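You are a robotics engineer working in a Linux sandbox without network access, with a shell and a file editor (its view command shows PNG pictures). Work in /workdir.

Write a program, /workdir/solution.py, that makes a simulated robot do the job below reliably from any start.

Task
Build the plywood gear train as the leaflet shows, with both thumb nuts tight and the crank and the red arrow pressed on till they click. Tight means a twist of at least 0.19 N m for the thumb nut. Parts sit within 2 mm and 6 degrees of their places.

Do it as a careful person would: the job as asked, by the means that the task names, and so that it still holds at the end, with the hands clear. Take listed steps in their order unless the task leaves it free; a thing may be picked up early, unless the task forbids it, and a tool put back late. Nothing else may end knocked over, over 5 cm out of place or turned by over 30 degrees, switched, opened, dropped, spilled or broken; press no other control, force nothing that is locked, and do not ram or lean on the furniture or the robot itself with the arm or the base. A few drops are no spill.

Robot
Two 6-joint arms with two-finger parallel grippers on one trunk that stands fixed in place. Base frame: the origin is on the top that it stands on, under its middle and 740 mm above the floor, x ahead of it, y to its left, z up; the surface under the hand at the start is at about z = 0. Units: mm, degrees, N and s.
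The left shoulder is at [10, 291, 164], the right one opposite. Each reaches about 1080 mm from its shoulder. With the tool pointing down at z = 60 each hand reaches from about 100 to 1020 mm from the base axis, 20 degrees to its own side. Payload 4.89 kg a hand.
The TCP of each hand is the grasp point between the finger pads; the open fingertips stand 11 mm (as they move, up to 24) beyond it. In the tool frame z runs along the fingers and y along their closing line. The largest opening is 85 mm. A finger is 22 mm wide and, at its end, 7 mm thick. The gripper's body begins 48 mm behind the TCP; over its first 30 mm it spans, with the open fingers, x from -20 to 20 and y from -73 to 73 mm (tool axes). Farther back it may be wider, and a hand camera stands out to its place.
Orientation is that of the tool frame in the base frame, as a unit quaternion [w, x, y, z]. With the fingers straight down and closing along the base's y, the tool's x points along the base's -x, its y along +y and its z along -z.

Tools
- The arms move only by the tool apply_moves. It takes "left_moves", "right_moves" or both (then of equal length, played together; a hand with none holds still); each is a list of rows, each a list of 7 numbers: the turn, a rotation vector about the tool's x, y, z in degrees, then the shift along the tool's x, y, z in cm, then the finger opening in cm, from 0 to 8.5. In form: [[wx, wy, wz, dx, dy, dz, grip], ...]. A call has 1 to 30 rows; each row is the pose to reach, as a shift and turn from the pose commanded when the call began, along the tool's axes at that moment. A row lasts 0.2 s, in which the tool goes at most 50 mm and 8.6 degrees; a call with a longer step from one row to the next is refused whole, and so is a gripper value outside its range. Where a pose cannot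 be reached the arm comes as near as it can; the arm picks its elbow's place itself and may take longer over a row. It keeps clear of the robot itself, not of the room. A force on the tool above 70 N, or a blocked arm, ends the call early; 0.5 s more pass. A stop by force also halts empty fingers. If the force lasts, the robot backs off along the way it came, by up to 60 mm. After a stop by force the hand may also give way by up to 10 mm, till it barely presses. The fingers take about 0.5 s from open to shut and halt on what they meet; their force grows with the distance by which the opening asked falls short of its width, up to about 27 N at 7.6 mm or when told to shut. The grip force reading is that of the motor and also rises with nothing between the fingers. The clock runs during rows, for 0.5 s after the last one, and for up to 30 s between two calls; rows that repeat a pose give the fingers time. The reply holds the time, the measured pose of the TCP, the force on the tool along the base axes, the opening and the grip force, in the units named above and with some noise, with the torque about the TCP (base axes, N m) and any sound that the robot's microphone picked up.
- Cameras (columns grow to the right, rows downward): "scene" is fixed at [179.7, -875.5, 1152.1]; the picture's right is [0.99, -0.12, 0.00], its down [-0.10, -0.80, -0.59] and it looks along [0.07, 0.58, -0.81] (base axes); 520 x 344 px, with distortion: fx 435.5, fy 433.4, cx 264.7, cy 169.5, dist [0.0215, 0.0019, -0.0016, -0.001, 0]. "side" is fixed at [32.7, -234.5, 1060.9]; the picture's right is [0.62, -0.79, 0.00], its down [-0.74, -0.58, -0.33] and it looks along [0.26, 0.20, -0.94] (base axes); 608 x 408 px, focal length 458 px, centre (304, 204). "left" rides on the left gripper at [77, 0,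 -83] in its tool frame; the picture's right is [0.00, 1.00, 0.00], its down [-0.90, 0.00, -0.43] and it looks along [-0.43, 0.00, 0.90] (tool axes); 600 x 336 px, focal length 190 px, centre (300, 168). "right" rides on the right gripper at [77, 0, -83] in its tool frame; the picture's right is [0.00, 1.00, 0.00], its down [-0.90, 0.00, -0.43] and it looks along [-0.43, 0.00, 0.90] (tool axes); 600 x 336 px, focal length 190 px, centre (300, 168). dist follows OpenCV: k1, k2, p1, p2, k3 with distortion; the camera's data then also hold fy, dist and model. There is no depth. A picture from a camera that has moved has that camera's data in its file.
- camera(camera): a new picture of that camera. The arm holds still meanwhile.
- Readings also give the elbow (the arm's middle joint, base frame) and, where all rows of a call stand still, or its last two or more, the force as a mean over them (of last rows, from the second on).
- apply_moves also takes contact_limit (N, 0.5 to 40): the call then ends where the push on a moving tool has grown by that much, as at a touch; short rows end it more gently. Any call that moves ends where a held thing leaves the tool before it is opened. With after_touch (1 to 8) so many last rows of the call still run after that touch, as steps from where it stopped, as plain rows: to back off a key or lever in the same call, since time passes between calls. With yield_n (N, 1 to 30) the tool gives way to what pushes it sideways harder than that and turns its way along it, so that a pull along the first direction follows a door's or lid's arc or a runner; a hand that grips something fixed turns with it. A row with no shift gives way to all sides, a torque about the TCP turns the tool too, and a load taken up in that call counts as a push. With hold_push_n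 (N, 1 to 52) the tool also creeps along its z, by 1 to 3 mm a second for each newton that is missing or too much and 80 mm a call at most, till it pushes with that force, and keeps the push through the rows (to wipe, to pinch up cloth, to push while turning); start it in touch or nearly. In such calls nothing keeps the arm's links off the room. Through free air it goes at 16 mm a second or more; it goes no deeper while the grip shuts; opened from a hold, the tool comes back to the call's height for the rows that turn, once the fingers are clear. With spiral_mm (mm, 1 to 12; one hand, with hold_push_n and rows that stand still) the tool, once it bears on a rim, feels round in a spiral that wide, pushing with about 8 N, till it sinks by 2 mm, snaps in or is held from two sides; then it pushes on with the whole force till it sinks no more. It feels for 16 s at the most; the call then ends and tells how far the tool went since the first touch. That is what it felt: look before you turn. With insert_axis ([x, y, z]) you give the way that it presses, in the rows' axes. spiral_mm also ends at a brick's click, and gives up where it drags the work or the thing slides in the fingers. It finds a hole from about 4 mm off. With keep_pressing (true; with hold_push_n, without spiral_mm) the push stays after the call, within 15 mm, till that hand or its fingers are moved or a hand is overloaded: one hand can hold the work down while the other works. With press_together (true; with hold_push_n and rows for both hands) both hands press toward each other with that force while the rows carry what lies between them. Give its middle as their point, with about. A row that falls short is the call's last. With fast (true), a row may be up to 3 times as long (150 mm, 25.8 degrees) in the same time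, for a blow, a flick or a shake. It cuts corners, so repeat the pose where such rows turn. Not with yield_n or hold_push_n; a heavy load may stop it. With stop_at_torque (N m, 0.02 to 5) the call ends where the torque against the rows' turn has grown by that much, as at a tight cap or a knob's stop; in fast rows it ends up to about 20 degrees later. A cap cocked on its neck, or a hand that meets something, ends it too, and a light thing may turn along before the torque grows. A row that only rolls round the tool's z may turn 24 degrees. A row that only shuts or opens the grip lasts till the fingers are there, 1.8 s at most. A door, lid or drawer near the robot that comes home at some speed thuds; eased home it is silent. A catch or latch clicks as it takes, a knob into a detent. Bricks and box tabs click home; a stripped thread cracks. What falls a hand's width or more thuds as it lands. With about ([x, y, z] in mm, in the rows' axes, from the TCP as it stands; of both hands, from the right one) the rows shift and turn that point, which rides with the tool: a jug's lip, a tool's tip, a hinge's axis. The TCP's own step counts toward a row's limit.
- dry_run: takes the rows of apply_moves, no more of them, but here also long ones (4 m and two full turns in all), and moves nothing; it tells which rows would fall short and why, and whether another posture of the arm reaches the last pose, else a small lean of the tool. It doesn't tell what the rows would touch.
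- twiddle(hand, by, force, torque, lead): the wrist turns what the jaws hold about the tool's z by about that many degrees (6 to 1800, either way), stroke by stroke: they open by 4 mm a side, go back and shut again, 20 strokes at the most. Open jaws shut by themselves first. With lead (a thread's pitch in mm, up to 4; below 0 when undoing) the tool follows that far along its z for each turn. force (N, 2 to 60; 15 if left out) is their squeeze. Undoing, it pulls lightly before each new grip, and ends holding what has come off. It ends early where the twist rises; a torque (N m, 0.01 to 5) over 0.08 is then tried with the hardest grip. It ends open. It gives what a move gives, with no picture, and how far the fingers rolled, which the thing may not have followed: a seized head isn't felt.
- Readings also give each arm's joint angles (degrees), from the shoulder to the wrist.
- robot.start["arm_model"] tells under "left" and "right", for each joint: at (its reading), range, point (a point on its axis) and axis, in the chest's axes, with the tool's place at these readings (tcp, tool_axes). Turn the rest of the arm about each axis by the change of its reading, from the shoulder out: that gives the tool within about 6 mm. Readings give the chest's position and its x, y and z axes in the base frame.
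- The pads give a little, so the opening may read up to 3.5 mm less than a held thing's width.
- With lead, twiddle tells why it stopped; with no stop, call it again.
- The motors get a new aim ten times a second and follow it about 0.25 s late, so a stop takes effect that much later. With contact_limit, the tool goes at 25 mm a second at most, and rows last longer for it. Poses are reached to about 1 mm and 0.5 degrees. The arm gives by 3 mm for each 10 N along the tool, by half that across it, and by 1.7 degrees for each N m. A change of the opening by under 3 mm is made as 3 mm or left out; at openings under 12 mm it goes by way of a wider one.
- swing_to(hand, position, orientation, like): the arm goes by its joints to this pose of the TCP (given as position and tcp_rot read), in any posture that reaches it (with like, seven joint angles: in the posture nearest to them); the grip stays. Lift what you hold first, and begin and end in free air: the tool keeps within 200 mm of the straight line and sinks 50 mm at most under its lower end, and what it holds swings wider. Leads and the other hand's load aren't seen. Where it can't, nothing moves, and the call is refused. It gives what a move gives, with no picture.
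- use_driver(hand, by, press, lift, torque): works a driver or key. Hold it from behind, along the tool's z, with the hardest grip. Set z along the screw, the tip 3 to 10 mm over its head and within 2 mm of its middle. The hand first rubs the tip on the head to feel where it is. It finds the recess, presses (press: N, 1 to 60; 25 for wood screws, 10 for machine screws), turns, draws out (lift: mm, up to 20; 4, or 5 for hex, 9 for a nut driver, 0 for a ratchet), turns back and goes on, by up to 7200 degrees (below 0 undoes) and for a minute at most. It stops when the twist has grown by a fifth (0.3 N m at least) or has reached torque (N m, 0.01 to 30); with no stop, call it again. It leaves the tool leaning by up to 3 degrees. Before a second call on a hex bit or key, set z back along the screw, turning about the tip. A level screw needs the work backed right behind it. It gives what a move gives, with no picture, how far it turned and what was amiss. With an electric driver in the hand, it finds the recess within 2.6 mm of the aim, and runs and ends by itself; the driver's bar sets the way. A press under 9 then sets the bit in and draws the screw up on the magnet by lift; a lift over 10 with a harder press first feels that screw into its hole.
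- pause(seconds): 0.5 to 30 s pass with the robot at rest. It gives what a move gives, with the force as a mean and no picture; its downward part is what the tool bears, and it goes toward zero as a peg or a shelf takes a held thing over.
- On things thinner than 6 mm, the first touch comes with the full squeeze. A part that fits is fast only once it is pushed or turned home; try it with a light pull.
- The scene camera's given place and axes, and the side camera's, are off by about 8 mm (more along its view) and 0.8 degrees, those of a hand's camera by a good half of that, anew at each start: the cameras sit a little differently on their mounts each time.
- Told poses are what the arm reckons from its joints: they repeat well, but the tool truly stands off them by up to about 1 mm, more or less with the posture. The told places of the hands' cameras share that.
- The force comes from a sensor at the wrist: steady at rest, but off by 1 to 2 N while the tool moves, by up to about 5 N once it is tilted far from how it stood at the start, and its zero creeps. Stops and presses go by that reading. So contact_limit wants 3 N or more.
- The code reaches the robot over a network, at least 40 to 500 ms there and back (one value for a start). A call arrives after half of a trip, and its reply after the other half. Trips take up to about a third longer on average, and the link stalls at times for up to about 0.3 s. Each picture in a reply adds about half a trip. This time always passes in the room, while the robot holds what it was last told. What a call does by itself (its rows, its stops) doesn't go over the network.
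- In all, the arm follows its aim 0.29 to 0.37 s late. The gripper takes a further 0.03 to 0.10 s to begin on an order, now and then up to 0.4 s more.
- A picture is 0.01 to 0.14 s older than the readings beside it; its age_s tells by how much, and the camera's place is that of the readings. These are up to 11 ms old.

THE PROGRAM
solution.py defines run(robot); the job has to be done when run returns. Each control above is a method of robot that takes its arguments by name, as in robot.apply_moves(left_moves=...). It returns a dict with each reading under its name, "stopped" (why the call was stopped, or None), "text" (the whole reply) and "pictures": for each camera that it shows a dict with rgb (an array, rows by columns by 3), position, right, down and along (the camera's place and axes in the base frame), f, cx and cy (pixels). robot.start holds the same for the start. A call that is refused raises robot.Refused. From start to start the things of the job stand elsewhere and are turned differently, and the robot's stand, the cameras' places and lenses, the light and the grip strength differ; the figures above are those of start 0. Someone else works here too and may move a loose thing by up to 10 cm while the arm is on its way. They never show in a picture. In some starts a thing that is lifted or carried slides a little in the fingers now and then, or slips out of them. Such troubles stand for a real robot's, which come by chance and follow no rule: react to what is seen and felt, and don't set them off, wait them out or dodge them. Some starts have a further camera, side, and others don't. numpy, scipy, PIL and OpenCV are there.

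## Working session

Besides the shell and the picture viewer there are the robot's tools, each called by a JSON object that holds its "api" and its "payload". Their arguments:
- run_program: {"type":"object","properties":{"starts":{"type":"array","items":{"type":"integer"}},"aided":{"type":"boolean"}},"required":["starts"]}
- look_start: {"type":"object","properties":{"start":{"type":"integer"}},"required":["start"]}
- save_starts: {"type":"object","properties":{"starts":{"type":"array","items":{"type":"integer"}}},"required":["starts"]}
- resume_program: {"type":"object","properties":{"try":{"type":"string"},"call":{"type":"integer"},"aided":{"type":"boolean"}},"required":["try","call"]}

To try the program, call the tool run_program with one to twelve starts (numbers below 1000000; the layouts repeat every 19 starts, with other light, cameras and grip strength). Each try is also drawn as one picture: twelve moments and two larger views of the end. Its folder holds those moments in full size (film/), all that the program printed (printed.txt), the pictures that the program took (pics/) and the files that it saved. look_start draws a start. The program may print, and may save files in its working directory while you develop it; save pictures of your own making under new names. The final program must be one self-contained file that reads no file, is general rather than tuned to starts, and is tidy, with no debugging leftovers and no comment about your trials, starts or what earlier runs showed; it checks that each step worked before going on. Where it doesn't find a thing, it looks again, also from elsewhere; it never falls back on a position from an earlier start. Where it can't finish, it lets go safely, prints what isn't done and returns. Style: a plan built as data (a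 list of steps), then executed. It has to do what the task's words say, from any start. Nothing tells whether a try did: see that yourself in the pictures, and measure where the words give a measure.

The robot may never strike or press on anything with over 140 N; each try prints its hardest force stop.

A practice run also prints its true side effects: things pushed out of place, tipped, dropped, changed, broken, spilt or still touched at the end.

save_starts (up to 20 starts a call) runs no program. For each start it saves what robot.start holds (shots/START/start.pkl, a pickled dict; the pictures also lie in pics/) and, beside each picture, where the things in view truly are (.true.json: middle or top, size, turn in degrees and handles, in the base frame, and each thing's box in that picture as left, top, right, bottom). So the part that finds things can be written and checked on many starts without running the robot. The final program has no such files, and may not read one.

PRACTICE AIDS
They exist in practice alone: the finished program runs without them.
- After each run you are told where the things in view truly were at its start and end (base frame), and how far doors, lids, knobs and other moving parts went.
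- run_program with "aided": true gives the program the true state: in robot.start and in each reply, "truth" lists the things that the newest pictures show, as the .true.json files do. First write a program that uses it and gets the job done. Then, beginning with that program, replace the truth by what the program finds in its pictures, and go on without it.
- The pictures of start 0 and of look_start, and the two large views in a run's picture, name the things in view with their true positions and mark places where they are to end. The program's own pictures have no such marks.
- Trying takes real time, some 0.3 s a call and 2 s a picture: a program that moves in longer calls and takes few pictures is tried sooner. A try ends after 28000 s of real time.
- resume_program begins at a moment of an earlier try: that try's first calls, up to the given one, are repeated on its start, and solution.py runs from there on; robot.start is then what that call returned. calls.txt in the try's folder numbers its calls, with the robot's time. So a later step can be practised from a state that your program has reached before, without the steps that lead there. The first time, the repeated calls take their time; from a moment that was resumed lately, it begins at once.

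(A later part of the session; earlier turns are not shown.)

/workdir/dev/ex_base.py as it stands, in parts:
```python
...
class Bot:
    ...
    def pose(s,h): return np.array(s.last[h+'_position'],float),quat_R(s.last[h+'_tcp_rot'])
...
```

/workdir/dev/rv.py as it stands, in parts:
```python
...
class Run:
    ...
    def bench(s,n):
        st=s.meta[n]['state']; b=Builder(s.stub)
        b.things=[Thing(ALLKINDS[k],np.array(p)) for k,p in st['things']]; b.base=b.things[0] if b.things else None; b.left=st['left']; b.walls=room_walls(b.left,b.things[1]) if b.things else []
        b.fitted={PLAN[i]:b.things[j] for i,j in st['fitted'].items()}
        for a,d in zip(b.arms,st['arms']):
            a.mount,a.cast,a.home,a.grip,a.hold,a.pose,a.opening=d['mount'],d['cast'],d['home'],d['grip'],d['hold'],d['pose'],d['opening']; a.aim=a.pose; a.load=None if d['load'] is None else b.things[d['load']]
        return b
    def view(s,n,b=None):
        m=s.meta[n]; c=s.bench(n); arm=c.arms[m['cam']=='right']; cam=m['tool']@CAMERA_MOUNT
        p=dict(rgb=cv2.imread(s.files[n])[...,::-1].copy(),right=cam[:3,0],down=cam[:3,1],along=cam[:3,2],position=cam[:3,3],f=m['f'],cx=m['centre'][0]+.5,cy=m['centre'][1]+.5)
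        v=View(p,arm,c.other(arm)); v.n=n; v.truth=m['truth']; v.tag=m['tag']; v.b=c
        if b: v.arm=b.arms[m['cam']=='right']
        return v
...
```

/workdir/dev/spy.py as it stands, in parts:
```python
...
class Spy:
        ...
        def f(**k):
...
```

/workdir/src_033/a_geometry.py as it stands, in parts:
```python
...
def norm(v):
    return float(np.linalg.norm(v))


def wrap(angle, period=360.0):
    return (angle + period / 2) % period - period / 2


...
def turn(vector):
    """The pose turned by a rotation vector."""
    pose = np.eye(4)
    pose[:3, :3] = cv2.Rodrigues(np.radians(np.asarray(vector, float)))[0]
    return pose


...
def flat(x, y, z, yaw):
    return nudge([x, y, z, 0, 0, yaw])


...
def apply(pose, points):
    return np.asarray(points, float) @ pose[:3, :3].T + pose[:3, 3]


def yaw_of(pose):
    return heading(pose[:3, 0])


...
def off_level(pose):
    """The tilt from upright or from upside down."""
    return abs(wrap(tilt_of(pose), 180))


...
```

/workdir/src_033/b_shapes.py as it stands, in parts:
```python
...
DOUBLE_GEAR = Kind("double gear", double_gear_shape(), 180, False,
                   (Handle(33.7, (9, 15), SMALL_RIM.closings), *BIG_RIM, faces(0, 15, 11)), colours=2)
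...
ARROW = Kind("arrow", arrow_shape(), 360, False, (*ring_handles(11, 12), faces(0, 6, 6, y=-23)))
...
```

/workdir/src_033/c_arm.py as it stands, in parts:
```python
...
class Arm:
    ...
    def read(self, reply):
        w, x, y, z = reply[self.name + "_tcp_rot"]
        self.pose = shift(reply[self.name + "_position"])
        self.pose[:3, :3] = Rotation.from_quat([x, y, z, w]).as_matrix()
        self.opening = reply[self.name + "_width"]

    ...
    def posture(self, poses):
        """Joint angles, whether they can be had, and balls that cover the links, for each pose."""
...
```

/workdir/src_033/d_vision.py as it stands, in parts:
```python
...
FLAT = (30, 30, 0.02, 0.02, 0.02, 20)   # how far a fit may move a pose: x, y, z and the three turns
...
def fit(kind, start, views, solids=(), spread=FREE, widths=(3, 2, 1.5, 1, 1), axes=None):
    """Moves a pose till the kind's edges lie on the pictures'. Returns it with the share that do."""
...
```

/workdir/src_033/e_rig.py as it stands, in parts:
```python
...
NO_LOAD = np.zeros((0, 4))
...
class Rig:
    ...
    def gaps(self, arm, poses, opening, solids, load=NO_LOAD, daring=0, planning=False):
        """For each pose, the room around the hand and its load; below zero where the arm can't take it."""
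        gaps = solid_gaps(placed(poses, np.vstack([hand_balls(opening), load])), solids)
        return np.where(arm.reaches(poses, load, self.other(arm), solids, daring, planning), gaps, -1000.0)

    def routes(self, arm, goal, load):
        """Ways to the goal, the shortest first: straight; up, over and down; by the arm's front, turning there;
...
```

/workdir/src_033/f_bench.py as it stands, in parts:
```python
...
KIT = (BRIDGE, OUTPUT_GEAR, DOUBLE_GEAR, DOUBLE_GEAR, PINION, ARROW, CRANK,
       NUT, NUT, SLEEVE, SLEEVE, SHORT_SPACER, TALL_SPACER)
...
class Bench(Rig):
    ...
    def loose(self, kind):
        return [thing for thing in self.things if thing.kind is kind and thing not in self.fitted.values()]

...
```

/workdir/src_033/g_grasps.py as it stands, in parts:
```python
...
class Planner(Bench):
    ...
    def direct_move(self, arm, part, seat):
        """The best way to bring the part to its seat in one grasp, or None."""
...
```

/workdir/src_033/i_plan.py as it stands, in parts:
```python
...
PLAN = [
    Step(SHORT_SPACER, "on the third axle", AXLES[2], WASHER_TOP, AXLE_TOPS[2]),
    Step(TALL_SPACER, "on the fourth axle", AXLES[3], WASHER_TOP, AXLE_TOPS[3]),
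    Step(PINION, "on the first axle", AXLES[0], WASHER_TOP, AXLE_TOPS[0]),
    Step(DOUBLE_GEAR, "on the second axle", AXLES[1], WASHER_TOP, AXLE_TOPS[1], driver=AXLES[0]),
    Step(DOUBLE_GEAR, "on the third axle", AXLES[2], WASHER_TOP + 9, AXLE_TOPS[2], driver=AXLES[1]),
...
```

```bash
cd /workdir; export OMP_NUM_THREADS=1 OPENBLAS_NUM_THREADS=1; cat > dev/x8.py <<'E'
exec(open('/workdir/dev/rv.py').read())
np.set_printoptions(precision=1,suppress=True,linewidth=200)
r=Run('034_start214'); b=r.bench(479); step=PLAN[11]; part=b.loose(ARROW)[0]
for spin in(0,5,11,-11,20,-20,45,-45,90,-90,180):
    seat=b.seat(step,False)@turn(spin*Z); out=[]
    for place in((365,-405),(365,-100),(420,-60),(380,330)):
      part.pose=flat(*place,0,0)
      for arm in b.arms:
        for b.daring in(0,12):
            m=b.direct_move(arm,part,seat); out.append('%5.2f'%m.worth if m else '  -  ')
      out.append('|')
    print(spin,*out)
# route back
r=Run('034_start218'); b=r.bench(448); arm=b.arms[0]; print(arm.pose,arm.posture(arm.pose[None])[0])
solids=b.solids(); print(b.gaps(arm,np.array([arm.pose,arm.home]),arm.opening,solids))
for k,way in enumerate(b.routes(arm,arm.home,NO_LOAD)):
    g=b.gaps(arm,way,arm.opening,solids); i=np.argmax(g<14)
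    if k%6==0: print(k,len(way),i,g[i],g.min(),way[i,:3,3],arm.posture(way[i:i+1])[0])
E
python dev/x8.py
```

```text
0  1.03  1.03  0.99  0.99 |   -     -     -     -   |   -     -     -     -   |   -     -     -     -   |
5  1.03  1.03  0.99  0.99 |   -     -     -     -   |   -     -     -     -   |   -     -     -     -   |
11  1.03  1.03  0.99  0.99 |   -     -     -     -   |   -     -     -     -   |   -     -     -     -   |
-11  1.03  1.03  0.99  0.99 |   -     -     -     -   |   -     -     -     -   |   -     -     -     -   |
20  1.03  1.03  0.99  0.99 |   -     -     -     -   |   -     -     -     -   |   -     -     -     -   |
-20  1.03  1.03  0.99  0.99 |   -     -     -     -   |   -     -     -     -   |   -     -     -     -   |
45  1.03  1.03  1.00  1.00 |   -     -     -     -   |   -     -     -     -   |   -     -     -     -   |
-45  1.03  1.03   -     -   |   -     -     -     -   |   -     -     -     -   |   -     -     -     -   |
90  1.03  1.03  1.03  1.03 |   -     -     -     -   |   -     -     -     -   |   -     -     -     -   |
-90  0.94  0.94  0.88  0.88 |   -     -     -     -   |   -     -     -     -   |   -     -     -     -   |
180  1.03  1.03  1.00  1.00 |   -     -     -     -   |   -     -     -     -   |   -     -     -     -   |
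[[  0.9  -0.4  -0.3 292.3]
 [ -0.3  -0.9   0.1 124.6]
 [ -0.3   0.   -0.9 125.4]
 [  0.    0.    0.    1. ]] [[  28.9   -0.2  121.3  101.2   87.  -172.3]]
[-1000.    236.2]
0 137 0 -1000.0 -1000.0 [292.3 124.6 136.1] [[  28.9   -1.   120.3   99.4   87.  -172.3]]
6 175 0 -1000.0 -1000.0 [292.3 124.6 136.3] [[  28.9   -1.   120.3   99.3   87.  -172.3]]
12 162 0 -1000.0 -1000.0 [292.3 124.6 136.1] [[  28.9   -1.   120.3   99.4   87.  -172.3]]
18 153 0 -1000.0 -1000.0 [292.3 124.6 135.9] [[  28.9   -1.   120.3   99.4   87.  -172.3]]
24 147 0 -1000.0 -1000.0 [292.3 124.6 136.1] [[  28.9   -1.   120.3   99.4   87.  -172.3]]
30 180 0 -1000.0 -1000.0 [292.3 124.6 136.3] [[  28.9   -1.   120.3   99.3   87.  -172.3]]
36 170 0 -1000.0 -1000.0 [292.3 124.6 136.1] [[  28.9   -1.   120.3   99.4   87.  -172.3]]
42 165 0 -1000.0 -1000.0 [292.3 124.6 135.9] [[  28.9   -1.   120.3   99.4   87.  -172.3]]
```

```bash
cd /workdir; for f in runs/*/log.txt; do grep -H "passed its limit" $f | sed 's/\/log.txt: */ /; s/runs\///; s/F\[.*T\[[^]]*\]//; s/stops so far.*stopped in//; s/(the readings.*//' | cut -c1-220; done; grep -n "#150 " -A8 runs/034_start213/log.txt | cut -c1-200
```

```text
034_start212 #225 402s  l3 hold_pu=8 spiral_=4 insert_=[-0.64 -0.    0.77] p[308.6 -29.4  77.8]  w13.7 the left tool went since the first touch: [-0.1, 0.1, 0.7] |  row 3 (left hand): the force on the tool passed its lim
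034_start213 #150 301s  l12 contact=8.0 p[329.1 209.6  71.6]  w14.1  row 12 (left hand): the force on the tool passed its limit at 70 N 
133:  #150 301s  l12 contact=8.0 p[329.1 209.6  71.6] F[-1.1 -0.5  0.3] T[ 0.12 -0.06  0.  ] w14.1 stops so far: 1, the hardest at 70 N | stopped in row 12 (left hand): the force on the tool passed it
134-   felt True miss [-0.2  0.2  6.2] h 22.0
135-  #151 302s  l1  p[329.  209.5  71.5] F[-0.3 -0.6  0.7] T[ 0.08 -0.06  0.01] w24.3 stops so far: 1, the hardest at 70 N
136- base sup [0.52, 0.33, 0.52, 0.26, 0.29] d [-0.56  0.16] -0.05 err[-1.  -0.2 -0. ] yaw -92 tilt 0
137- onpin 153 -0.2 drive pinion c[328.6  209.59  55.81] yaw 88.1 tilt 0.0 ~err[-0.4 -0.4 -0.2] yaw 88 tilt 0
138-   sups find_on_pin [0.56, 0.48, 0.31, 0.28, 0.27, 0.29, 0.26, 0.24] 
139-  #154 305s  l4  p[328.6 209.6 161.8] F[-0.2 -1.1  0. ] T[ 0.17 -0.03  0.  ] w24.3 stops so far: 1, the hardest at 70 N
140- done None local [ 0.09  0.03 -0.24] spin 0.4 drive pinion c[328.6  209.59  55.81] yaw 88.1 tilt 0.0 ~err[-0.4 -0.4 -0.2] yaw 88 tilt 0
141-=== step 3 the double gear on the second axle call 154 clock 305.4
```

```bash
cd /workdir; export OMP_NUM_THREADS=1 OPENBLAS_NUM_THREADS=1; cat > dev/x9.py <<'E'
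exec(open('/workdir/dev/rv.py').read())
np.set_printoptions(precision=2,suppress=True,linewidth=200)
import collections
C=collections.Counter(); M=[]
for d in sorted(glob.glob('/workdir/runs/027_*')+glob.glob('/workdir/runs/03[014]*')):
    r=Run(os.path.basename(d)); ns=sorted(r.meta)
    for i,n in enumerate(ns):
        m=r.meta[n]
        if m['tag'][-1]!='seize' or not m['truth'] or n not in r.files or r.meta[ns[i-1]]['tag'][-2]!='study': continue
        v=r.view(n); tip=apply(v.tool,90*Z); part=min((t for t in v.b.things if t.kind in KIT),key=lambda t:norm(t.middle-tip))
        if part.kind is not DOUBLE_GEAR or off_level(part.pose)>4: continue
        T=[t for t in v.truth if t['name']=='double gear']
        if not T: continue
        t=min(T,key=lambda t:norm(t['centre']-part.middle))
        if norm(t['centre']-part.middle)>4: continue
        first=r.view(ns[i-1]); solids=v.b.solids(part); e0=wrap(yaw_of(part.pose)-t['yaw'],180); out=[]
        for name,views,widths in(('first',[first],(2,1.5,1,1)),('first.7',[first],(2,1.5,1,.7)),('seize',[v],(2,1.5,1,1)),('both',[first,v],(2,1.5,1,1)),('both.7',[first,v],(2,1.5,1,.7))):
            F=sorted(((fit(DOUBLE_GEAR,part.pose@turn(s*Z),views,solids,FLAT,widths)) for s in range(-80,81,20)),key=lambda x:-x[1])
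            e=wrap(yaw_of(F[0][0])-t['yaw'],180); C[name]+=abs(e)>6; out.append('%s %.0f(%.3f)'%(name,e,F[0][1]-F[1][1])); M.append((name,(F[0][1]-F[1][1])*(1 if abs(e)<6 else -1)))
        C['all']+=1; C['old']+=abs(e0)>6
        if abs(e0)>6 or any(x[1]<0 for x in M[-5:]): print(r.name,n,'old %.0f'%e0,*out)
print(C)
for name in('first','first.7','seize','both','both.7'): print(name,np.percentile([x[1] for x in M if x[0]==name],[0,5,25,50])*100)
E
python dev/x9.py
```

```text
027_start105 169 old -40 first -0(0.092) first.7 -0(0.104) seize 0(0.095) both -0(0.087) both.7 -0(0.093)
030_start149 246 old 60 first -80(0.000) first.7 -80(0.000) seize 60(0.000) both -40(0.000) both.7 -40(0.000)
031_start208 160 old 40 first 0(0.068) first.7 0(0.076) seize -0(0.086) both -0(0.076) both.7 -0(0.086)
034_start215 237 old -40 first 0(0.085) first.7 0(0.093) seize 0(0.099) both 0(0.092) both.7 0(0.102)
Counter({'all': 82, 'old': 4, 'first': 1, 'first.7': 1, 'seize': 1, 'both': 1, 'both.7': 1})
first [-0.01  8.34  9.52 10.78]
first.7 [-0.03  9.27 10.51 12.07]
seize [-0.    7.61  9.08 10.32]
both [-0.01  7.25  9.15 10.02]
both.7 [-0.    7.54 10.08 11.15]
```

```bash
cd /workdir && wc -l src/*.py && cat src/g_grasps.py
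```

```text
   169 src/a_geometry.py
   387 src/b_shapes.py
   177 src/c_arm.py
   230 src/d_vision.py
   197 src/d_vision2.py
   192 src/e_rig.py
   293 src/f_bench.py
   264 src/g_grasps.py
   437 src/h_skills.py
    39 src/i_plan.py
  2385 total


# ----------------------------------------------------------------------------
# Choosing a grasp that serves both where a part lies and where it is to go.
# ----------------------------------------------------------------------------

APPROACH = 90.0     # a hand stops this far before a part, to look
SPARE = 1.4         # the least room for the fingertips
GOOD_GRASP = 1.1    # a part with no grasp of this worth is first set down elsewhere
SLACKS = ((13, 17), (8, 8), (5, 5))     # how much wider than a part the fingers come, and for how much there is room
RELEASE = 10.0      # the fingers open by this much to let go
DROPS = (0, 3, 9)   # how far above the table a part may be let go


@functools.cache
def grasps(kind, handle):
    """Tool poses in the kind's frame in which the pads bear on the handle, how well they do, and a number
    that those of one direction share. They are sorted by that number, the best first."""
    tip, (low, high) = tip_reach(handle.width), handle.zone
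    axis = np.outer(np.linspace(low, high, 60), Z)
    levels = [(low + high) / 2] if high - low < 24 else np.arange(low + 10, high - 5, 10)
    tools, worth, groups = [], [], []
    for pitch, level, depth, aside in itertools.product(range(-180, 180, 10), levels,
                                                        (1, 2, 3, 4.5, 6, 9, 13), range(-15, 16, 3)):
        tool = pointing_down(level * Z, 90, pitch) @ shift(aside, 0, depth - tip)
        x, _, z = apply(inverse(tool), axis).T
        bearing = ((np.abs(x) < 10.2) & (z < tip - 1.2) & (z > tip - 36)).mean() * (high - low)
        if bearing > 2.5:
            tools.append(tool)
            worth.append(min(bearing, 22) / min(high - low, 22) + depth / 100 - abs(aside) / 40)
            groups.append(pitch)
    found = []
    for closing in handle.closings:
        turned = handle.frame @ turn(closing * Z) @ np.array(tools)
        free = solid_gaps(placed(turned, hand_balls(handle.width + 4)), kind.shape.solids, table=False) > 0.9
        found.append((turned[free], np.array(worth)[free], np.array(groups)[free] + 360 * closing))
    tools, worth, groups = map(np.concatenate, zip(*found))
    order = np.lexsort((-worth, groups))
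    return tools[order], worth[order], groups[order]


def ranks(groups):
    """The place of each of these sorted numbers among its equals."""
    return np.arange(len(groups)) - np.searchsorted(groups, groups)


def settling_turns(kind, tilt):
    """Turns with that tilt from which the kind falls upright when it is let go."""
    volumes = [solid.half.prod() for solid in kind.shape.solids]
    hull = kind.hull - np.average([solid.pose[:3, 3] for solid in kind.shape.solids], 0, volumes)
    turns = []
    for way in range(0, 360 if tilt else 1, 45):
        heights = [-apply(turn(angle * toward(way)), hull)[:, 2].min() for angle in (tilt + 5, tilt + 6)]
        if not tilt or heights[1] > heights[0]:
            turns += [turn(yaw * Z) @ turn(tilt * toward(way)) for yaw in range(0, 360, 30 if tilt else 15)]
    turns += [pose @ turn(180 * X) for pose in turns if kind.reversible]
    return np.reshape(turns, (-1, 4, 4))[:, :3, :3]


def lean_of(tools):
    return np.degrees(np.arccos(np.clip(-tools[..., 2, 2], -1, 1)))


def backed(tools, distance, upward=False):
    """The tool poses drawn back: straight up, or between that and their own axes."""
    tools = tools.copy()
    tools[..., :3, 3] += distance * (Z if upward else unit(Z - tools[..., :3, 2]))
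    return tools


def unlike(tools, others, least):
    """Which tool poses differ from each of the others by that much; a radian counts as much as 100 mm."""
    apart = np.abs(tools[:, None] - np.reshape(others, (-1, 4, 4))).max(2) @ (1, 1, 1, 0.01)
    return (apart > least).all(1)


@dataclass
class Picks:
    """Grasps by which an arm can take a part by one handle, coming with the fingers that far open."""
    arm: Arm
    width: float
    opening: float
    grasps: np.ndarray
    worth: np.ndarray
    drops: tuple


@dataclass
class Move:
    """A way to take a part and a pose to bring it to."""
    arm: Arm
    width: float
    opening: float
    grasp: np.ndarray
    goal: np.ndarray
    worth: float
    direct: bool = False    # whether the goal is the part's seat
    via: np.ndarray = None  # the tool's pose from which it goes straight to the part


class Planner(Bench):
    """Works out how to take parts, and where to set them down between two grasps."""

    def __init__(self, robot):
        super().__init__(robot)
        self.daring = 0     # how much nearer than usual a hand may come to its own arm
        self.barred = []    # tool poses that a hand has not been able to get to

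    def room(self, arm, tools, shut, opening, solids, own=(), upward=False):
        """How much room the hand has on its way to each pose and as it shuts there; 0 if too little."""
        room = np.where((lean_of(tools) < 72) & unlike(tools, self.barred, 0.06), 6.0, 0)
        stages = [(0, shut, solids)] + [(back, opening, [*solids, *own]) for back in (0, APPROACH, 6, 16, 30, 55)]
        for back, width, obstacles in stages:
            left = np.flatnonzero(room)
            if len(left):
                poses = backed(tools[left], back, upward)
                if width == opening and back in (0, APPROACH, 30):
                    gaps = self.gaps(arm, poses, width, obstacles, NO_LOAD, self.daring * (back < APPROACH), True)
                else:
                    gaps = solid_gaps(placed(poses, hand_balls(width)), obstacles)
                room[left] = np.where(gaps < SPARE, 0, np.minimum(room[left], gaps + 2.5 * (back == 0)))
        return room

    def picks(self, arm, part, thorough=False):
        """The ways for the arm to take the part as it lies, with the fingers wide open first.
        A thorough search tries every handle, every grasp, a still narrower opening and a higher release."""
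        solids = near(self.solids(part), part.middle, 450)
        floor = Search([], self.others(part)).floor(None, part.middle[None])[0]
        handles, slacks = (part.kind.handles, SLACKS) if thorough else (part.kind.handles[:1], SLACKS[:2])
        for slack, handle in itertools.product(slacks, handles):
            grasp, worth, groups = grasps(part.kind, handle)
            tools, (opening, widest) = part.pose @ grasp, np.add(handle.width, slack)
            tips = tools[:, 2, 3] + tools[:, 2, 2] * tip_reach(handle.width)
            tips -= np.abs(tools[:, 2, :2]) @ (11, handle.width / 2 + 7)
            keep = np.flatnonzero((lean_of(tools) < 72) & (tips > floor + SPARE))
            keep = keep if thorough else keep[np.isin(ranks(groups[keep]), (0, 1, 3, 7))]
            keep = keep[unlike(tools[keep], self.failed, 0.35)]
            room, upward = np.zeros(len(tools)), self.on_base(part)
            for some in np.array_split(keep, 1 + len(keep) // 1000):
                room[some] = self.room(arm, tools[some], handle.width, widest, solids, part.solids(), upward)
            keep = np.flatnonzero(room)
            keep = keep[ranks(groups[keep]) < 4]
            if len(keep):
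                worth = worth[keep] - (lean_of(tools[keep]) / 60) ** 2 + room[keep] / 10
                yield Picks(arm, handle.width, opening, grasp[keep], worth, DROPS if thorough else DROPS[:2])

    def options(self, arm, part, thorough):
        """The picks; those of a thorough search are sorted by their worth and their room."""
        options = list(self.picks(arm, part, thorough))
        if thorough:
            options.sort(key=lambda picks: picks.width - picks.opening - 20 * picks.worth.max())
        return options

    def best_pair(self, part, picks, goals, worth):
        """The best of the picks and goals that go together, given the worth of each pair; or None."""
        solids, best = self.solids(part), None
        order = np.argsort(-worth, axis=None)[:min(3000, np.isfinite(worth).sum())]
        for first in range(0, len(order), 300):
            i, j = np.unravel_index(order[first:first + 300], worth.shape)
            if best and worth[i[0], j[0]] + 0.6 < best.worth + 0.15:
                break
            tools = goals[j] @ picks.grasps[i]
            room = self.room(picks.arm, tools, picks.width, picks.width + RELEASE, solids, upward=True)
            total = np.where(room > 0, worth[i, j] + room / 10, -np.inf)
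            k = total.argmax()
            if room[k] and (not best or total[k] > best.worth):
                best = Move(picks.arm, picks.width, picks.opening, picks.grasps[i[k]], goals[j[k]], total[k])
        return best

    def direct_move(self, arm, part, seat):
        """The best way to bring the part to its seat in one grasp, or None."""
        goals = seat @ part.kind.twins
        for picks in self.picks(arm, part):
            tools = goals[None, :, :3, :3] @ picks.grasps[:, None, :3, :3]
            lean, askew = lean_of(tools), np.abs(tools[..., 1] @ seat[:3, 0])
            worth = np.where(lean < 46, picks.worth[:, None] - (lean / 50) ** 2 - 0.4 * askew, -np.inf)
            move = self.best_pair(part, picks, goals, worth)
            if move:
                move.direct = True
                return move
        return None

    def free_spots(self, arm, part):
        """Level places with room for the part, the handiest first."""
        grid = np.array([(x, arm.side * y, 0.0) for y in range(60, 520, 15) for x in range(200, 480, 15)])
        search = Search([], self.others(part))
        reach = part.kind.radius
        floors = search.floor(part.kind, grid[:, None] + np.column_stack([circle(reach + 12), np.zeros(24)]))
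        grid[:, 2] = floors[:, 0]
        room = np.min([np.where(solid.top > grid[:, 2] + 0.1, solid.distance(grid + 8 * Z), np.inf)
                       for solid in self.solids(part)], 0) - reach
        cost = np.linalg.norm((grid - arm.front - 30 * X)[:, :2], axis=1) / 10 - np.minimum(room, 60)
        cost[(np.ptp(floors, axis=1) > 0) | (room < 18)] = np.inf
        spots = []
        for k in np.argsort(cost)[:np.isfinite(cost).sum()]:
            if len(spots) < 5 and all(norm(grid[k] - spot) > 50 for spot in spots):
                spots.append(grid[k])
        return spots

    def setting_down(self, part, options, turn_sets):
        """For each set of turns in order: the best way to set the part down in the open in one of them."""
        kind, search = part.kind, Search([], self.others(part))
        spots = self.free_spots(options[0].arm, part) if options else []
        for turns in turn_sets:
            for drop, picks, spot in itertools.product(DROPS, options, spots if len(turns) else ()):
                tools = turns[None] @ picks.grasps[:, None, :3, :3]
                lean, rolled = lean_of(tools), np.abs(tools[..., 2, 1])
                allowed = (lean < 66) & (rolled < 0.4) & (drop in picks.drops)
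                goals = shift(drop * Z) @ search.resting(kind, turns, kind.middle, spot[:2])
                worth = np.where(allowed, picks.worth[:, None] - (lean / 60) ** 2, -np.inf)
                move = self.best_pair(part, picks, goals, worth)
                if move:
                    yield move
                    break

    def righting_move(self, arm, part, thorough=False):
        """A way to set the part down upright, or so nearly that it settles upright; or None."""
        turn_sets = (settling_turns(part.kind, tilt) for tilt in (0, 15, 30, 45, 60, 68))
        return next(self.setting_down(part, self.options(arm, part, thorough), turn_sets), None)

    def clearing_moves(self, arm, part, thorough=False):
        """Ways to set the part down in the open, as it lies or on its side."""
        stances = [part.pose[None], turn(90 * X) @ part.kind.twins][:1 + (not part.kind.period)]
        turn_sets = [(turn(yaw * Z) @ stance)[:, :3, :3] for stance in stances for yaw in range(0, 360, 30)]
        return self.setting_down(part, self.options(arm, part, thorough), turn_sets)

    def preparing_move(self, arm, part, thorough=False):
        """A way to set the part down so that it can then be righted, or None."""
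        lying = part.pose
        for move in self.clearing_moves(arm, part, thorough):
            part.pose = move.goal
            helps = self.righting_move(arm, part, thorough)
            part.pose = lying
            if helps:
                return move
        return None

    def best_move(self, part, seat):
        """The best way to bring the part to its seat, or else to a place from where it can be; or None."""
        arm, other = self.arms_by_distance(part.middle)
        direct = self.direct_move(arm, part, seat) or self.direct_move(other, part, seat)
        if direct and direct.worth > GOOD_GRASP:
            return direct
        interim = self.righting_move(arm, part) or self.righting_move(other, part)
        if direct and not (interim and interim.worth > direct.worth):
            return direct
        return interim or self.preparing_move(arm, part)

    def moves(self, part, seat):
        """Moves, or None, from ever wider searches: with the hand closer to its own arm, by any handle,
        and at last to any place in the open."""
        for self.daring in (0, 3, 6, 9, 12):
            yield self.best_move(part, seat)
        arms = self.arms_by_distance(part.middle)
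        for search, self.daring, arm in itertools.product((self.righting_move, self.preparing_move), (0, 9), arms):
            yield search(arm, part, True)
        for arm in arms:
            moves = list(self.clearing_moves(arm, part, True))
            yield random.choice(moves or [None])

    def choose_move(self, part, seat):
        for move in filter(None, self.moves(part, seat)):
            return move
        raise Trouble(f"neither hand can take the {part.kind.name} where it lies")
```

```bash
cd /workdir && cat src/c_arm.py src/e_rig.py
```

```text
# ----------------------------------------------------------------------------
# The arms: their kinematics and their bulk.
# ----------------------------------------------------------------------------

UPPER_ARM, FOREARM, ARM_OFFSET, WRIST_LINK, TOOL_LENGTH = 425.0, 392.0, 134.0, 100.0, 242.0
CAMERA_MOUNT = frame(Y, (-0.9026, 0, -0.4305), (-0.4305, 0, 0.9026), (77, 0, -83))
OPEN = 85.0
KNUCKLE_SLACK = 7.0     # the balls that cover the hand stand out by this much before its knuckles
CAUTION = 5.0       # kept between a hand and its own arm; it grows where the robot stops a hand short
HAND_BULK = np.array([(0, -69, -50, 35), (0, 69, -50, 35), (0, -44, 2, 34), (0, 44, 2, 34),
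                      (88, 0, -102, 35), (-21, 0, -99, 64)], float)     # as the robot reckons it against itself


def tip_reach(opening):
    """How far the fingertips stand beyond the TCP; they swing on a link as they shut."""
    return math.sqrt(57.5 ** 2 - (opening / 2 - 5.7) ** 2) - 33.35


def pointing_down(position, camera_side, lean=0.0):
    """A tool pose with its camera toward that heading; a positive lean puts the fingers under it."""
    return shift(position) @ turn(camera_side * Z) @ turn((180 - lean) * Y) @ turn(180 * Z)


def finger_solids(opening):
    tip, y = tip_reach(opening), opening / 2
    solids = [box(-20, 20, -40, 40, -110, -48)]
    for s in (-1, 1):
        solids += [box(-11, 11, s * y, s * (y + 9), tip - 44, tip),
                   box(-18, 18, s * (y - 1), s * (y + 32), tip - 90, tip - 40)]
    return solids


def hand_balls(opening):
    """Balls (x, y, z, radius) in the tool's frame that cover the gripper and its camera."""
    tip, y = tip_reach(opening), opening / 2
    balls = [(x, s * (y + out), tip - back, 0) for s in (-1, 1) for x in (-11, -4, 4, 11)
             for back, out in ((0, 0), (0, 7), (6, 0), (9, 8.5), (18, 0), (18, 9), (28, 9))]
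    for s in (-1, 1):
        balls += [(x, s * (y + out), tip - 50, 13) for x in (-8, 8) for out in (8, 24)]
        balls += [(0, s * (y + 20), tip - 72, 25), (0, s * 52, -78, 27), (0, s * 16, -68, 25)]
    balls += [(0, 0, -115, 50), (0, 0, -160, 46), (-42, 0, -104, 34), (80, 0, -101, 30), (55, 0, -122, 22)]
    return np.array(balls, float)


def placed(poses, balls):
    """The balls in each of the poses."""
    centres = balls[:, :3] @ poses[:, :3, :3].transpose(0, 2, 1) + poses[:, None, :3, 3]
    return np.concatenate([centres, np.broadcast_to(balls[:, 3:], centres.shape[:2] + (1,))], 2)


def ball_gaps(a, b):
    """For each pose, the least gap between two sets of balls."""
    apart = np.sqrt(sum((a[:, :, None, k] - b[:, None, :, k]) ** 2 for k in range(3)))
    return (apart - a[:, :, None, 3] - b[:, None, :, 3]).min((1, 2))


def solid_gaps(balls, solids, table=True):
    """For each pose, the least gap between its balls and the table or the solids."""
    gaps = (balls[..., 2] - balls[..., 3]).min(1) if table else np.full(len(balls), np.inf)
    centres, radii = np.ascontiguousarray(balls[..., :3]), balls[..., 3]
    low = np.array([(centres[..., k] - radii).min() for k in range(3)]) - 20
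    high = np.array([(centres[..., k] + radii).max() for k in range(3)]) + 20
    for solid in solids:
        extent = np.abs(solid.pose[:3, :3]) @ solid.half
        if (solid.pose[:3, 3] + extent > low).all() and (solid.pose[:3, 3] - extent < high).all():
            gaps = np.minimum(gaps, (solid.distance(centres) - radii).min(1))
    return gaps


class Arm:
    """One arm. The sums are those of the right arm; the left one is its mirror image."""

    def __init__(self, name, start):
        model = start["arm_model"][name]
        self.name = name
        self.side = 1 if name == "left" else -1
        self.mirror = np.array([1.0, -self.side, 1.0])
        self.root = np.array(model["point"][0]) + start["chest position"]
        self.limits = np.delete(np.array(model["range"]), 2, 0) + (3, -3)
        self.home = pointing_down((330, self.root[1] + 80 * self.side, 260), 180 + 20 * self.side)
        self.front = np.array([330.0, 250 * self.side, 0])
        self.mount = CAMERA_MOUNT
        self.cast = np.zeros(2)
        self.load, self.origin = None, None     # the part in the fingers, and the pose that it was taken from
        self.hold, self.span = np.eye(4), 0.0   # its pose in the tool's frame, and its width across the fingers
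        self.caution = CAUTION
        self.read(start)
        self.aim, self.grip = self.pose, min(OPEN, self.opening)

    def read(self, reply):
        w, x, y, z = reply[self.name + "_tcp_rot"]
        self.pose = shift(reply[self.name + "_position"])
        self.pose[:3, :3] = Rotation.from_quat([x, y, z, w]).as_matrix()
        self.opening = reply[self.name + "_width"]

    @property
    def facing(self):
        """The heading of the side of the hand that has the camera."""
        return heading(self.pose[:3, 0])

    def _plane(self, wrists):
        """The arm's swing, and the directions along and across its plane."""
        away = (wrists - self.root) * self.mirror
        far = np.maximum(np.hypot(away[:, 0], away[:, 1]), ARM_OFFSET)
        swing = np.arctan2(away[:, 1], away[:, 0]) - np.arcsin(ARM_OFFSET / far)
        ahead = np.column_stack([np.cos(swing), np.sin(swing), 0 * swing])
        return swing, ahead, np.cross(Z, ahead)

    def wrist_coordinates(self, poses):
        """The wrist's place, its link's slope and its last two joints, for each tool pose."""
        wrists = poses[:, :3, 3] - TOOL_LENGTH * poses[:, :3, 2]
        _, ahead, across = self._plane(wrists)
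        x, z = poses[:, :3, 0] * self.mirror, poses[:, :3, 2] * self.mirror
        link = unit(np.cross(z, across))
        angles = [np.arctan2((link * ahead).sum(1), link[:, 2]), np.arccos((z * across).sum(1).clip(-1, 1)),
                  np.arctan2((np.cross(x, link) * z).sum(1), -(link * x).sum(1))]
        return np.column_stack([wrists, *np.degrees(angles)])

    def poses_at(self, coordinates):
        _, ahead, across = self._plane(coordinates[:, :3])
        slope, bend, roll = np.radians(coordinates[:, 3:]).T[..., None]
        link = ahead * np.sin(slope) + Z * np.cos(slope)
        z = across * np.cos(bend) + np.cross(across, link) * np.sin(bend)
        x = -link * np.cos(roll) - np.cross(z, link) * np.sin(roll)
        x, z = x * self.mirror, z * self.mirror
        poses = np.tile(np.eye(4), (len(x), 1, 1))
        poses[:, :3] = np.stack([x, np.cross(z, x), z, coordinates[:, :3] + TOOL_LENGTH * z], 2)
        return poses

    def posture(self, poses):
        """Joint angles, whether they can be had, and balls that cover the links, for each pose."""
        coordinates = self.wrist_coordinates(poses)
        swing, ahead, across = self._plane(coordinates[:, :3])
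        slope = np.radians(coordinates[:, 3:4])
        link = ahead * np.sin(slope) + Z * np.cos(slope)
        wrist = (coordinates[:, :3] - self.root) * self.mirror
        end = wrist - WRIST_LINK * link - ARM_OFFSET * across
        out, up = (end * ahead).sum(1), end[:, 2]
        cosine = (out ** 2 + up ** 2 - UPPER_ARM ** 2 - FOREARM ** 2) / (2 * UPPER_ARM * FOREARM)
        bend = np.arccos(cosine.clip(-1, 1))
        lift = np.arctan2(out, up) - np.arctan2(FOREARM * np.sin(bend), UPPER_ARM + FOREARM * np.cos(bend))
        joints = np.column_stack([np.degrees([swing, lift, bend, lift + bend - slope[:, 0] + np.pi / 2]).T,
                                  coordinates[:, 4:]])
        possible = ((joints >= self.limits[:, 0]) & (joints <= self.limits[:, 1])).all(1)
        possible &= (np.abs(joints[:, 2] - 89) < 69) & (out > 30)
        possible &= (joints[:, 1] > -49.5) | (np.abs(joints[:, 0] + 60.5) > 24.5)      # the elbow and the mast
        elbow = UPPER_ARM * (ahead * np.sin(lift)[:, None] + Z * np.cos(lift)[:, None])
        z = poses[:, :3, 2] * self.mirror
        balls = [(0 * end - Z * down, radius) for down, radius in ((150, 78), (105, 68), (55, 63), (0, 63))]
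        balls += [(across * y, 63) for y in (50, 100, 150)]
        balls += [(across * 138 + elbow * k, 53) for k in np.linspace(0.14, 1, 8)]
        balls += [(elbow + across * y, 60) for y in (80, 20)]
        balls += [(elbow + (end - elbow) * k + across * 7, 42) for k in np.linspace(0.15, 1, 8)]
        balls += [(end + across * y, 44) for y in (-10, 65, 130)]
        balls += [(wrist - link * 50, 42), (wrist, 46), (wrist - z * 20, 44), (wrist + z * 45, 42)]
        return joints, possible, np.stack([np.column_stack([centre * self.mirror + self.root,
                                                            np.full(len(end), radius)])
                                           for centre, radius in balls], 1)

    def balls(self, parked=False):
        """The whole arm as it stands, or, with some room to spare, as it does when it is parked."""
        pose = (self.home if parked else self.pose)[None]
        balls = np.concatenate([self.posture(pose)[2], placed(pose, hand_balls(self.opening)[::-1][:27])], 1)
        return balls + (0, 0, 0, 12 * parked)

    def reaches(self, poses, load, other, solids, daring, planning):
        """Which poses the arm can take, clear of itself and the other arm, and with its links clear of the solids.
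        A plan leaves the wrist some play, and takes the other arm to be parked."""
        joints, possible, links = self.posture(poses)
        possible &= np.abs(joints[:, 4] - 90) < (38 if planning else 40)
        hand = placed(poses, np.vstack([HAND_BULK, load[::5] + (0, 0, 0, 15)]))
        return (possible & (ball_gaps(hand, links[:, :15]) > self.caution - daring)
                & (ball_gaps(links[:, 26:], links[:, :13]) > 30)
                & (ball_gaps(np.concatenate([links[:, 9:], hand], 1), other.balls(planning)) > 20)
                & (solid_gaps(links[:, 15:], solids) > 15))


# ----------------------------------------------------------------------------
# Moving the arms among the known things.
# ----------------------------------------------------------------------------

CRUISE = 125.0      # on longer ways, all of the hand and its load stays above this
NO_LOAD = np.zeros((0, 4))
MAST = [cylinder(56, 0, 90), box(-110, 74, -27, 27, 88, 108), box(-300, 25, -25, 25, 100, 1000)]


class Trouble(Exception):
    """Something did not go as planned."""


def straight(start, goal, step=4.0):
    """Poses on the straight way from one pose to another, without the first."""
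    way, twist = goal[:3, 3] - start[:3, 3], turn_of(inverse(start) @ goal)
    count = max(1, math.ceil(max(norm(way) / step, norm(twist) / 2.5)))
    return np.array([shift(way * k / count) @ start @ turn(twist * k / count) for k in range(1, count + 1)])


def creeping(*corners):
    """Poses in short steps through the corners that are given."""
    corners = [corner for corner in corners if corner is not None]
    return np.vstack([straight(a, b, 3.2) for a, b in zip(corners, corners[1:])])


def spaced(start, poses, stride):
    """As few of the poses as make rows of at most that stride."""
    rows, last, previous = [], start, None
    for pose in poses:
        step = inverse(last) @ pose
        if previous is not None and (norm(step[:3, 3]) > stride or norm(turn_of(step)) > 8.2):
            rows.append(previous)
            last = previous
        previous = pose
    return rows + [previous]


def rows_for(arm, poses):
    """One row for each pose. Rows count from the arm's last aim, which its readings only scatter round."""
    return {arm.name + "_moves": [[*map(float, turn_of(step)), *map(float, step[:3, 3] / 10), arm.grip / 10]
                                  for step in inverse(arm.aim) @ poses]}


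class Rig:
    """The robot, and what is known of the table."""

    def __init__(self, robot):
        self.robot = robot
        self.arms = [Arm(name, robot.start) for name in ("left", "right")]
        self.things = []
        self.walls = []
        self.snaps = 0

    def other(self, arm):
        return self.arms[arm is self.arms[0]]

    def solids(self, *but):
        feet = [cylinder(70, 0, 235, *arm.root[:2]) for arm in self.arms]
        loose = [solid for thing in self.things if thing not in but for solid in thing.solids()]
        return MAST + feet + self.walls + loose

    def call(self, control, **arguments):
        try:
            reply = getattr(self.robot, control)(**arguments)
        except self.robot.Refused as refusal:
            raise Trouble(f"the robot refused a move: {refusal}")
        self.snaps += any(sound in str(reply.get("heard")) for sound in ("snap", "click"))
        for arm in self.arms:
            arm.read(reply)
            if arm.load and arm.opening < max(arm.span - 6, 1.2):
                part, arm.load, arm.aim = arm.load, None, arm.pose
                self.let_fall(part, arm.pose @ arm.hold)
                raise Trouble(f"the {part.kind.name} slipped out of the fingers")
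        return reply

    def let_fall(self, part, pose):
        """Takes a part to lie on what is beneath that pose."""
        way = straight(pose, shift(0, 0, -pose[2, 3] - part.kind.radius) @ pose, 1.0)
        part.pose = way[np.argmax(solid_gaps(placed(way, part.kind.balls), self.solids(part)) < 0)]

    def in_reach(self, arm, poses):
        """Whether the robot itself finds that it can go through the poses."""
        with contextlib.suppress(self.robot.Refused):
            return "fall short" not in self.robot.dry_run(**rows_for(arm, poses[-30:]))["text"]
        return True

    def play(self, arm, poses, **options):
        """Moves through the poses, till something stops the hand."""
        for first in range(0, len(poses), 30):
            goals = np.array(poses[first:first + 30])
            reply = self.call("apply_moves", **rows_for(arm, goals), **options)
            aim = goals[-1]
            if reply["stopped"]:
                line = np.vstack([straight(a, b, 0.1) for a, b in zip([arm.aim, *goals], goals)])
                aim = line[np.linalg.norm(line[:, :3, 3] - arm.pose[:3, 3], axis=1).argmin()]
            miss = inverse(aim) @ arm.pose
            lost = "hold_push_n" in options or norm(miss[:3, 3]) > 2.5 or norm(turn_of(miss)) > 2
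            trust = 1 if lost else 0.4 if options else 0.15
            arm.aim = rigid(aim @ nudge(trust * np.r_[miss[:3, 3], turn_of(miss)]))
            arm.caution += 4 * ("robot's body" in reply["text"])
            if reply["stopped"] or "out of reach" in reply["text"]:
                break
        return reply

    def follow(self, arm, poses, stride=44.0):
        """Moves through free air. Returns whether the hand got to the last pose."""
        reply = self.play(arm, spaced(arm.aim, poses, stride))
        if reply["stopped"]:
            raise Trouble(f"the {arm.name} hand met something on its way")
        miss = inverse(arm.pose) @ poses[-1]
        return norm(miss[:3, 3]) < 8 and norm(turn_of(miss)) < 3

    def glide(self, arm, goal, stride=25.0, via=None):
        if not self.follow(arm, creeping(arm.aim, via, goal), stride):
            raise Trouble(f"the {arm.name} hand did not arrive")

    def feel(self, arm, goal, limit, via=None):
        """Goes slowly toward the goal. Returns whether it met something on the way."""
        met = bool(self.play(arm, creeping(arm.aim, via, goal), contact_limit=limit)["stopped"])
        if not met and norm(arm.pose[:3, 3] - goal[:3, 3]) > 6:
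            raise Trouble(f"the {arm.name} hand did not arrive")
        return met

    def set_grip(self, arm, opening):
        arm.grip = float(np.clip(opening, 0, OPEN))
        self.play(arm, [arm.aim])

    def gaps(self, arm, poses, opening, solids, load=NO_LOAD, daring=0, planning=False):
        """For each pose, the room around the hand and its load; below zero where the arm can't take it."""
        gaps = solid_gaps(placed(poses, np.vstack([hand_balls(opening), load])), solids)
        return np.where(arm.reaches(poses, load, self.other(arm), solids, daring, planning), gaps, -1000.0)

    def routes(self, arm, goal, load):
        """Ways to the goal, the shortest first: straight; up, over and down; by the arm's front, turning there;
        and the same at some distance from the arm's foot."""
        ends = np.array([arm.pose, goal])
        start, end = arm.wrist_coordinates(ends)
        hanging = np.vstack([hand_balls(arm.opening)[:56], load])[:, :3]
        lowest = min(apply(pose, hanging)[:, 2].min() for pose in ends)
        cruise = CRUISE + TOOL_LENGTH + np.linalg.norm(hanging, axis=1)[hanging[:, 2] > 0].max()
        if lowest > CRUISE or norm(goal[:2, 3] - arm.pose[:2, 3]) < 90:
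            yield self.sweep(arm, [start, end], False)
        options = itertools.product((0, 350, 420), (False, True), (0, 60, 130, 210), (False, True))
        for least, detour, rise, curved in options:
            height, above = max(start[2], end[2], cruise) + rise, []
            for place in (start, end):
                away = place[:2] - arm.root[:2]
                above.append(np.r_[arm.root[:2] + unit(away) * max(norm(away), least), height, place[3:]])
            turning = [np.r_[arm.front[:2], place[2:]] for place in above if detour]
            yield self.sweep(arm, [start, above[0], *turning, above[1], end], curved)

    @staticmethod
    def sweep(arm, corners, curved):
        """Tool poses along wrist coordinates; a curved way keeps its distance from the arm's foot."""
        way = []
        for a, b in zip(corners, corners[1:]):
            share = np.linspace(0, 1, 2 + int(norm(b[:3] - a[:3]) / 11 + np.abs(b[3:] - a[3:]).sum() / 2))[1:, None]
            leg = a + (b - a) * share
            if curved:
                p, q = (complex(*(place[:2] - arm.root[:2])) for place in (a, b))
                arc = p * (q / p) ** share[:, 0]
                leg[:, :2] = arm.root[:2] + np.column_stack([arc.real, arc.imag])
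            way.append(leg)
        return arm.poses_at(np.vstack(way))

    def route(self, arm, goal):
        """A clear way to the goal, or None."""
        load = placed(arm.hold[None], arm.load.kind.balls)[0] if arm.load else NO_LOAD
        solids = self.solids(arm.load)
        here, there = self.gaps(arm, np.array([arm.pose, goal]), arm.opening, solids, load)
        if there < 0:
            return None
        for way in self.routes(arm, goal, load):
            gaps = self.gaps(arm, way, arm.opening, solids, load)
            gone, left = (np.linalg.norm(way[:, :3, 3] - pose[:3, 3], axis=1) for pose in (arm.pose, goal))
            needed = np.minimum(15, np.minimum(np.where(gone < 130, here, 15), np.where(left < 130, there, 15)) - 1)
            if (gaps >= needed).all() and gaps[-1] >= 0:
                return way
        return None

    def go(self, arm, goal):
        """Travels to the goal if there is a clear way. Returns whether the hand got there."""
        for _ in range(3):
            way = self.route(arm, goal)
            if way is None:
                break
            if self.follow(arm, way):
                return True
        return False
```

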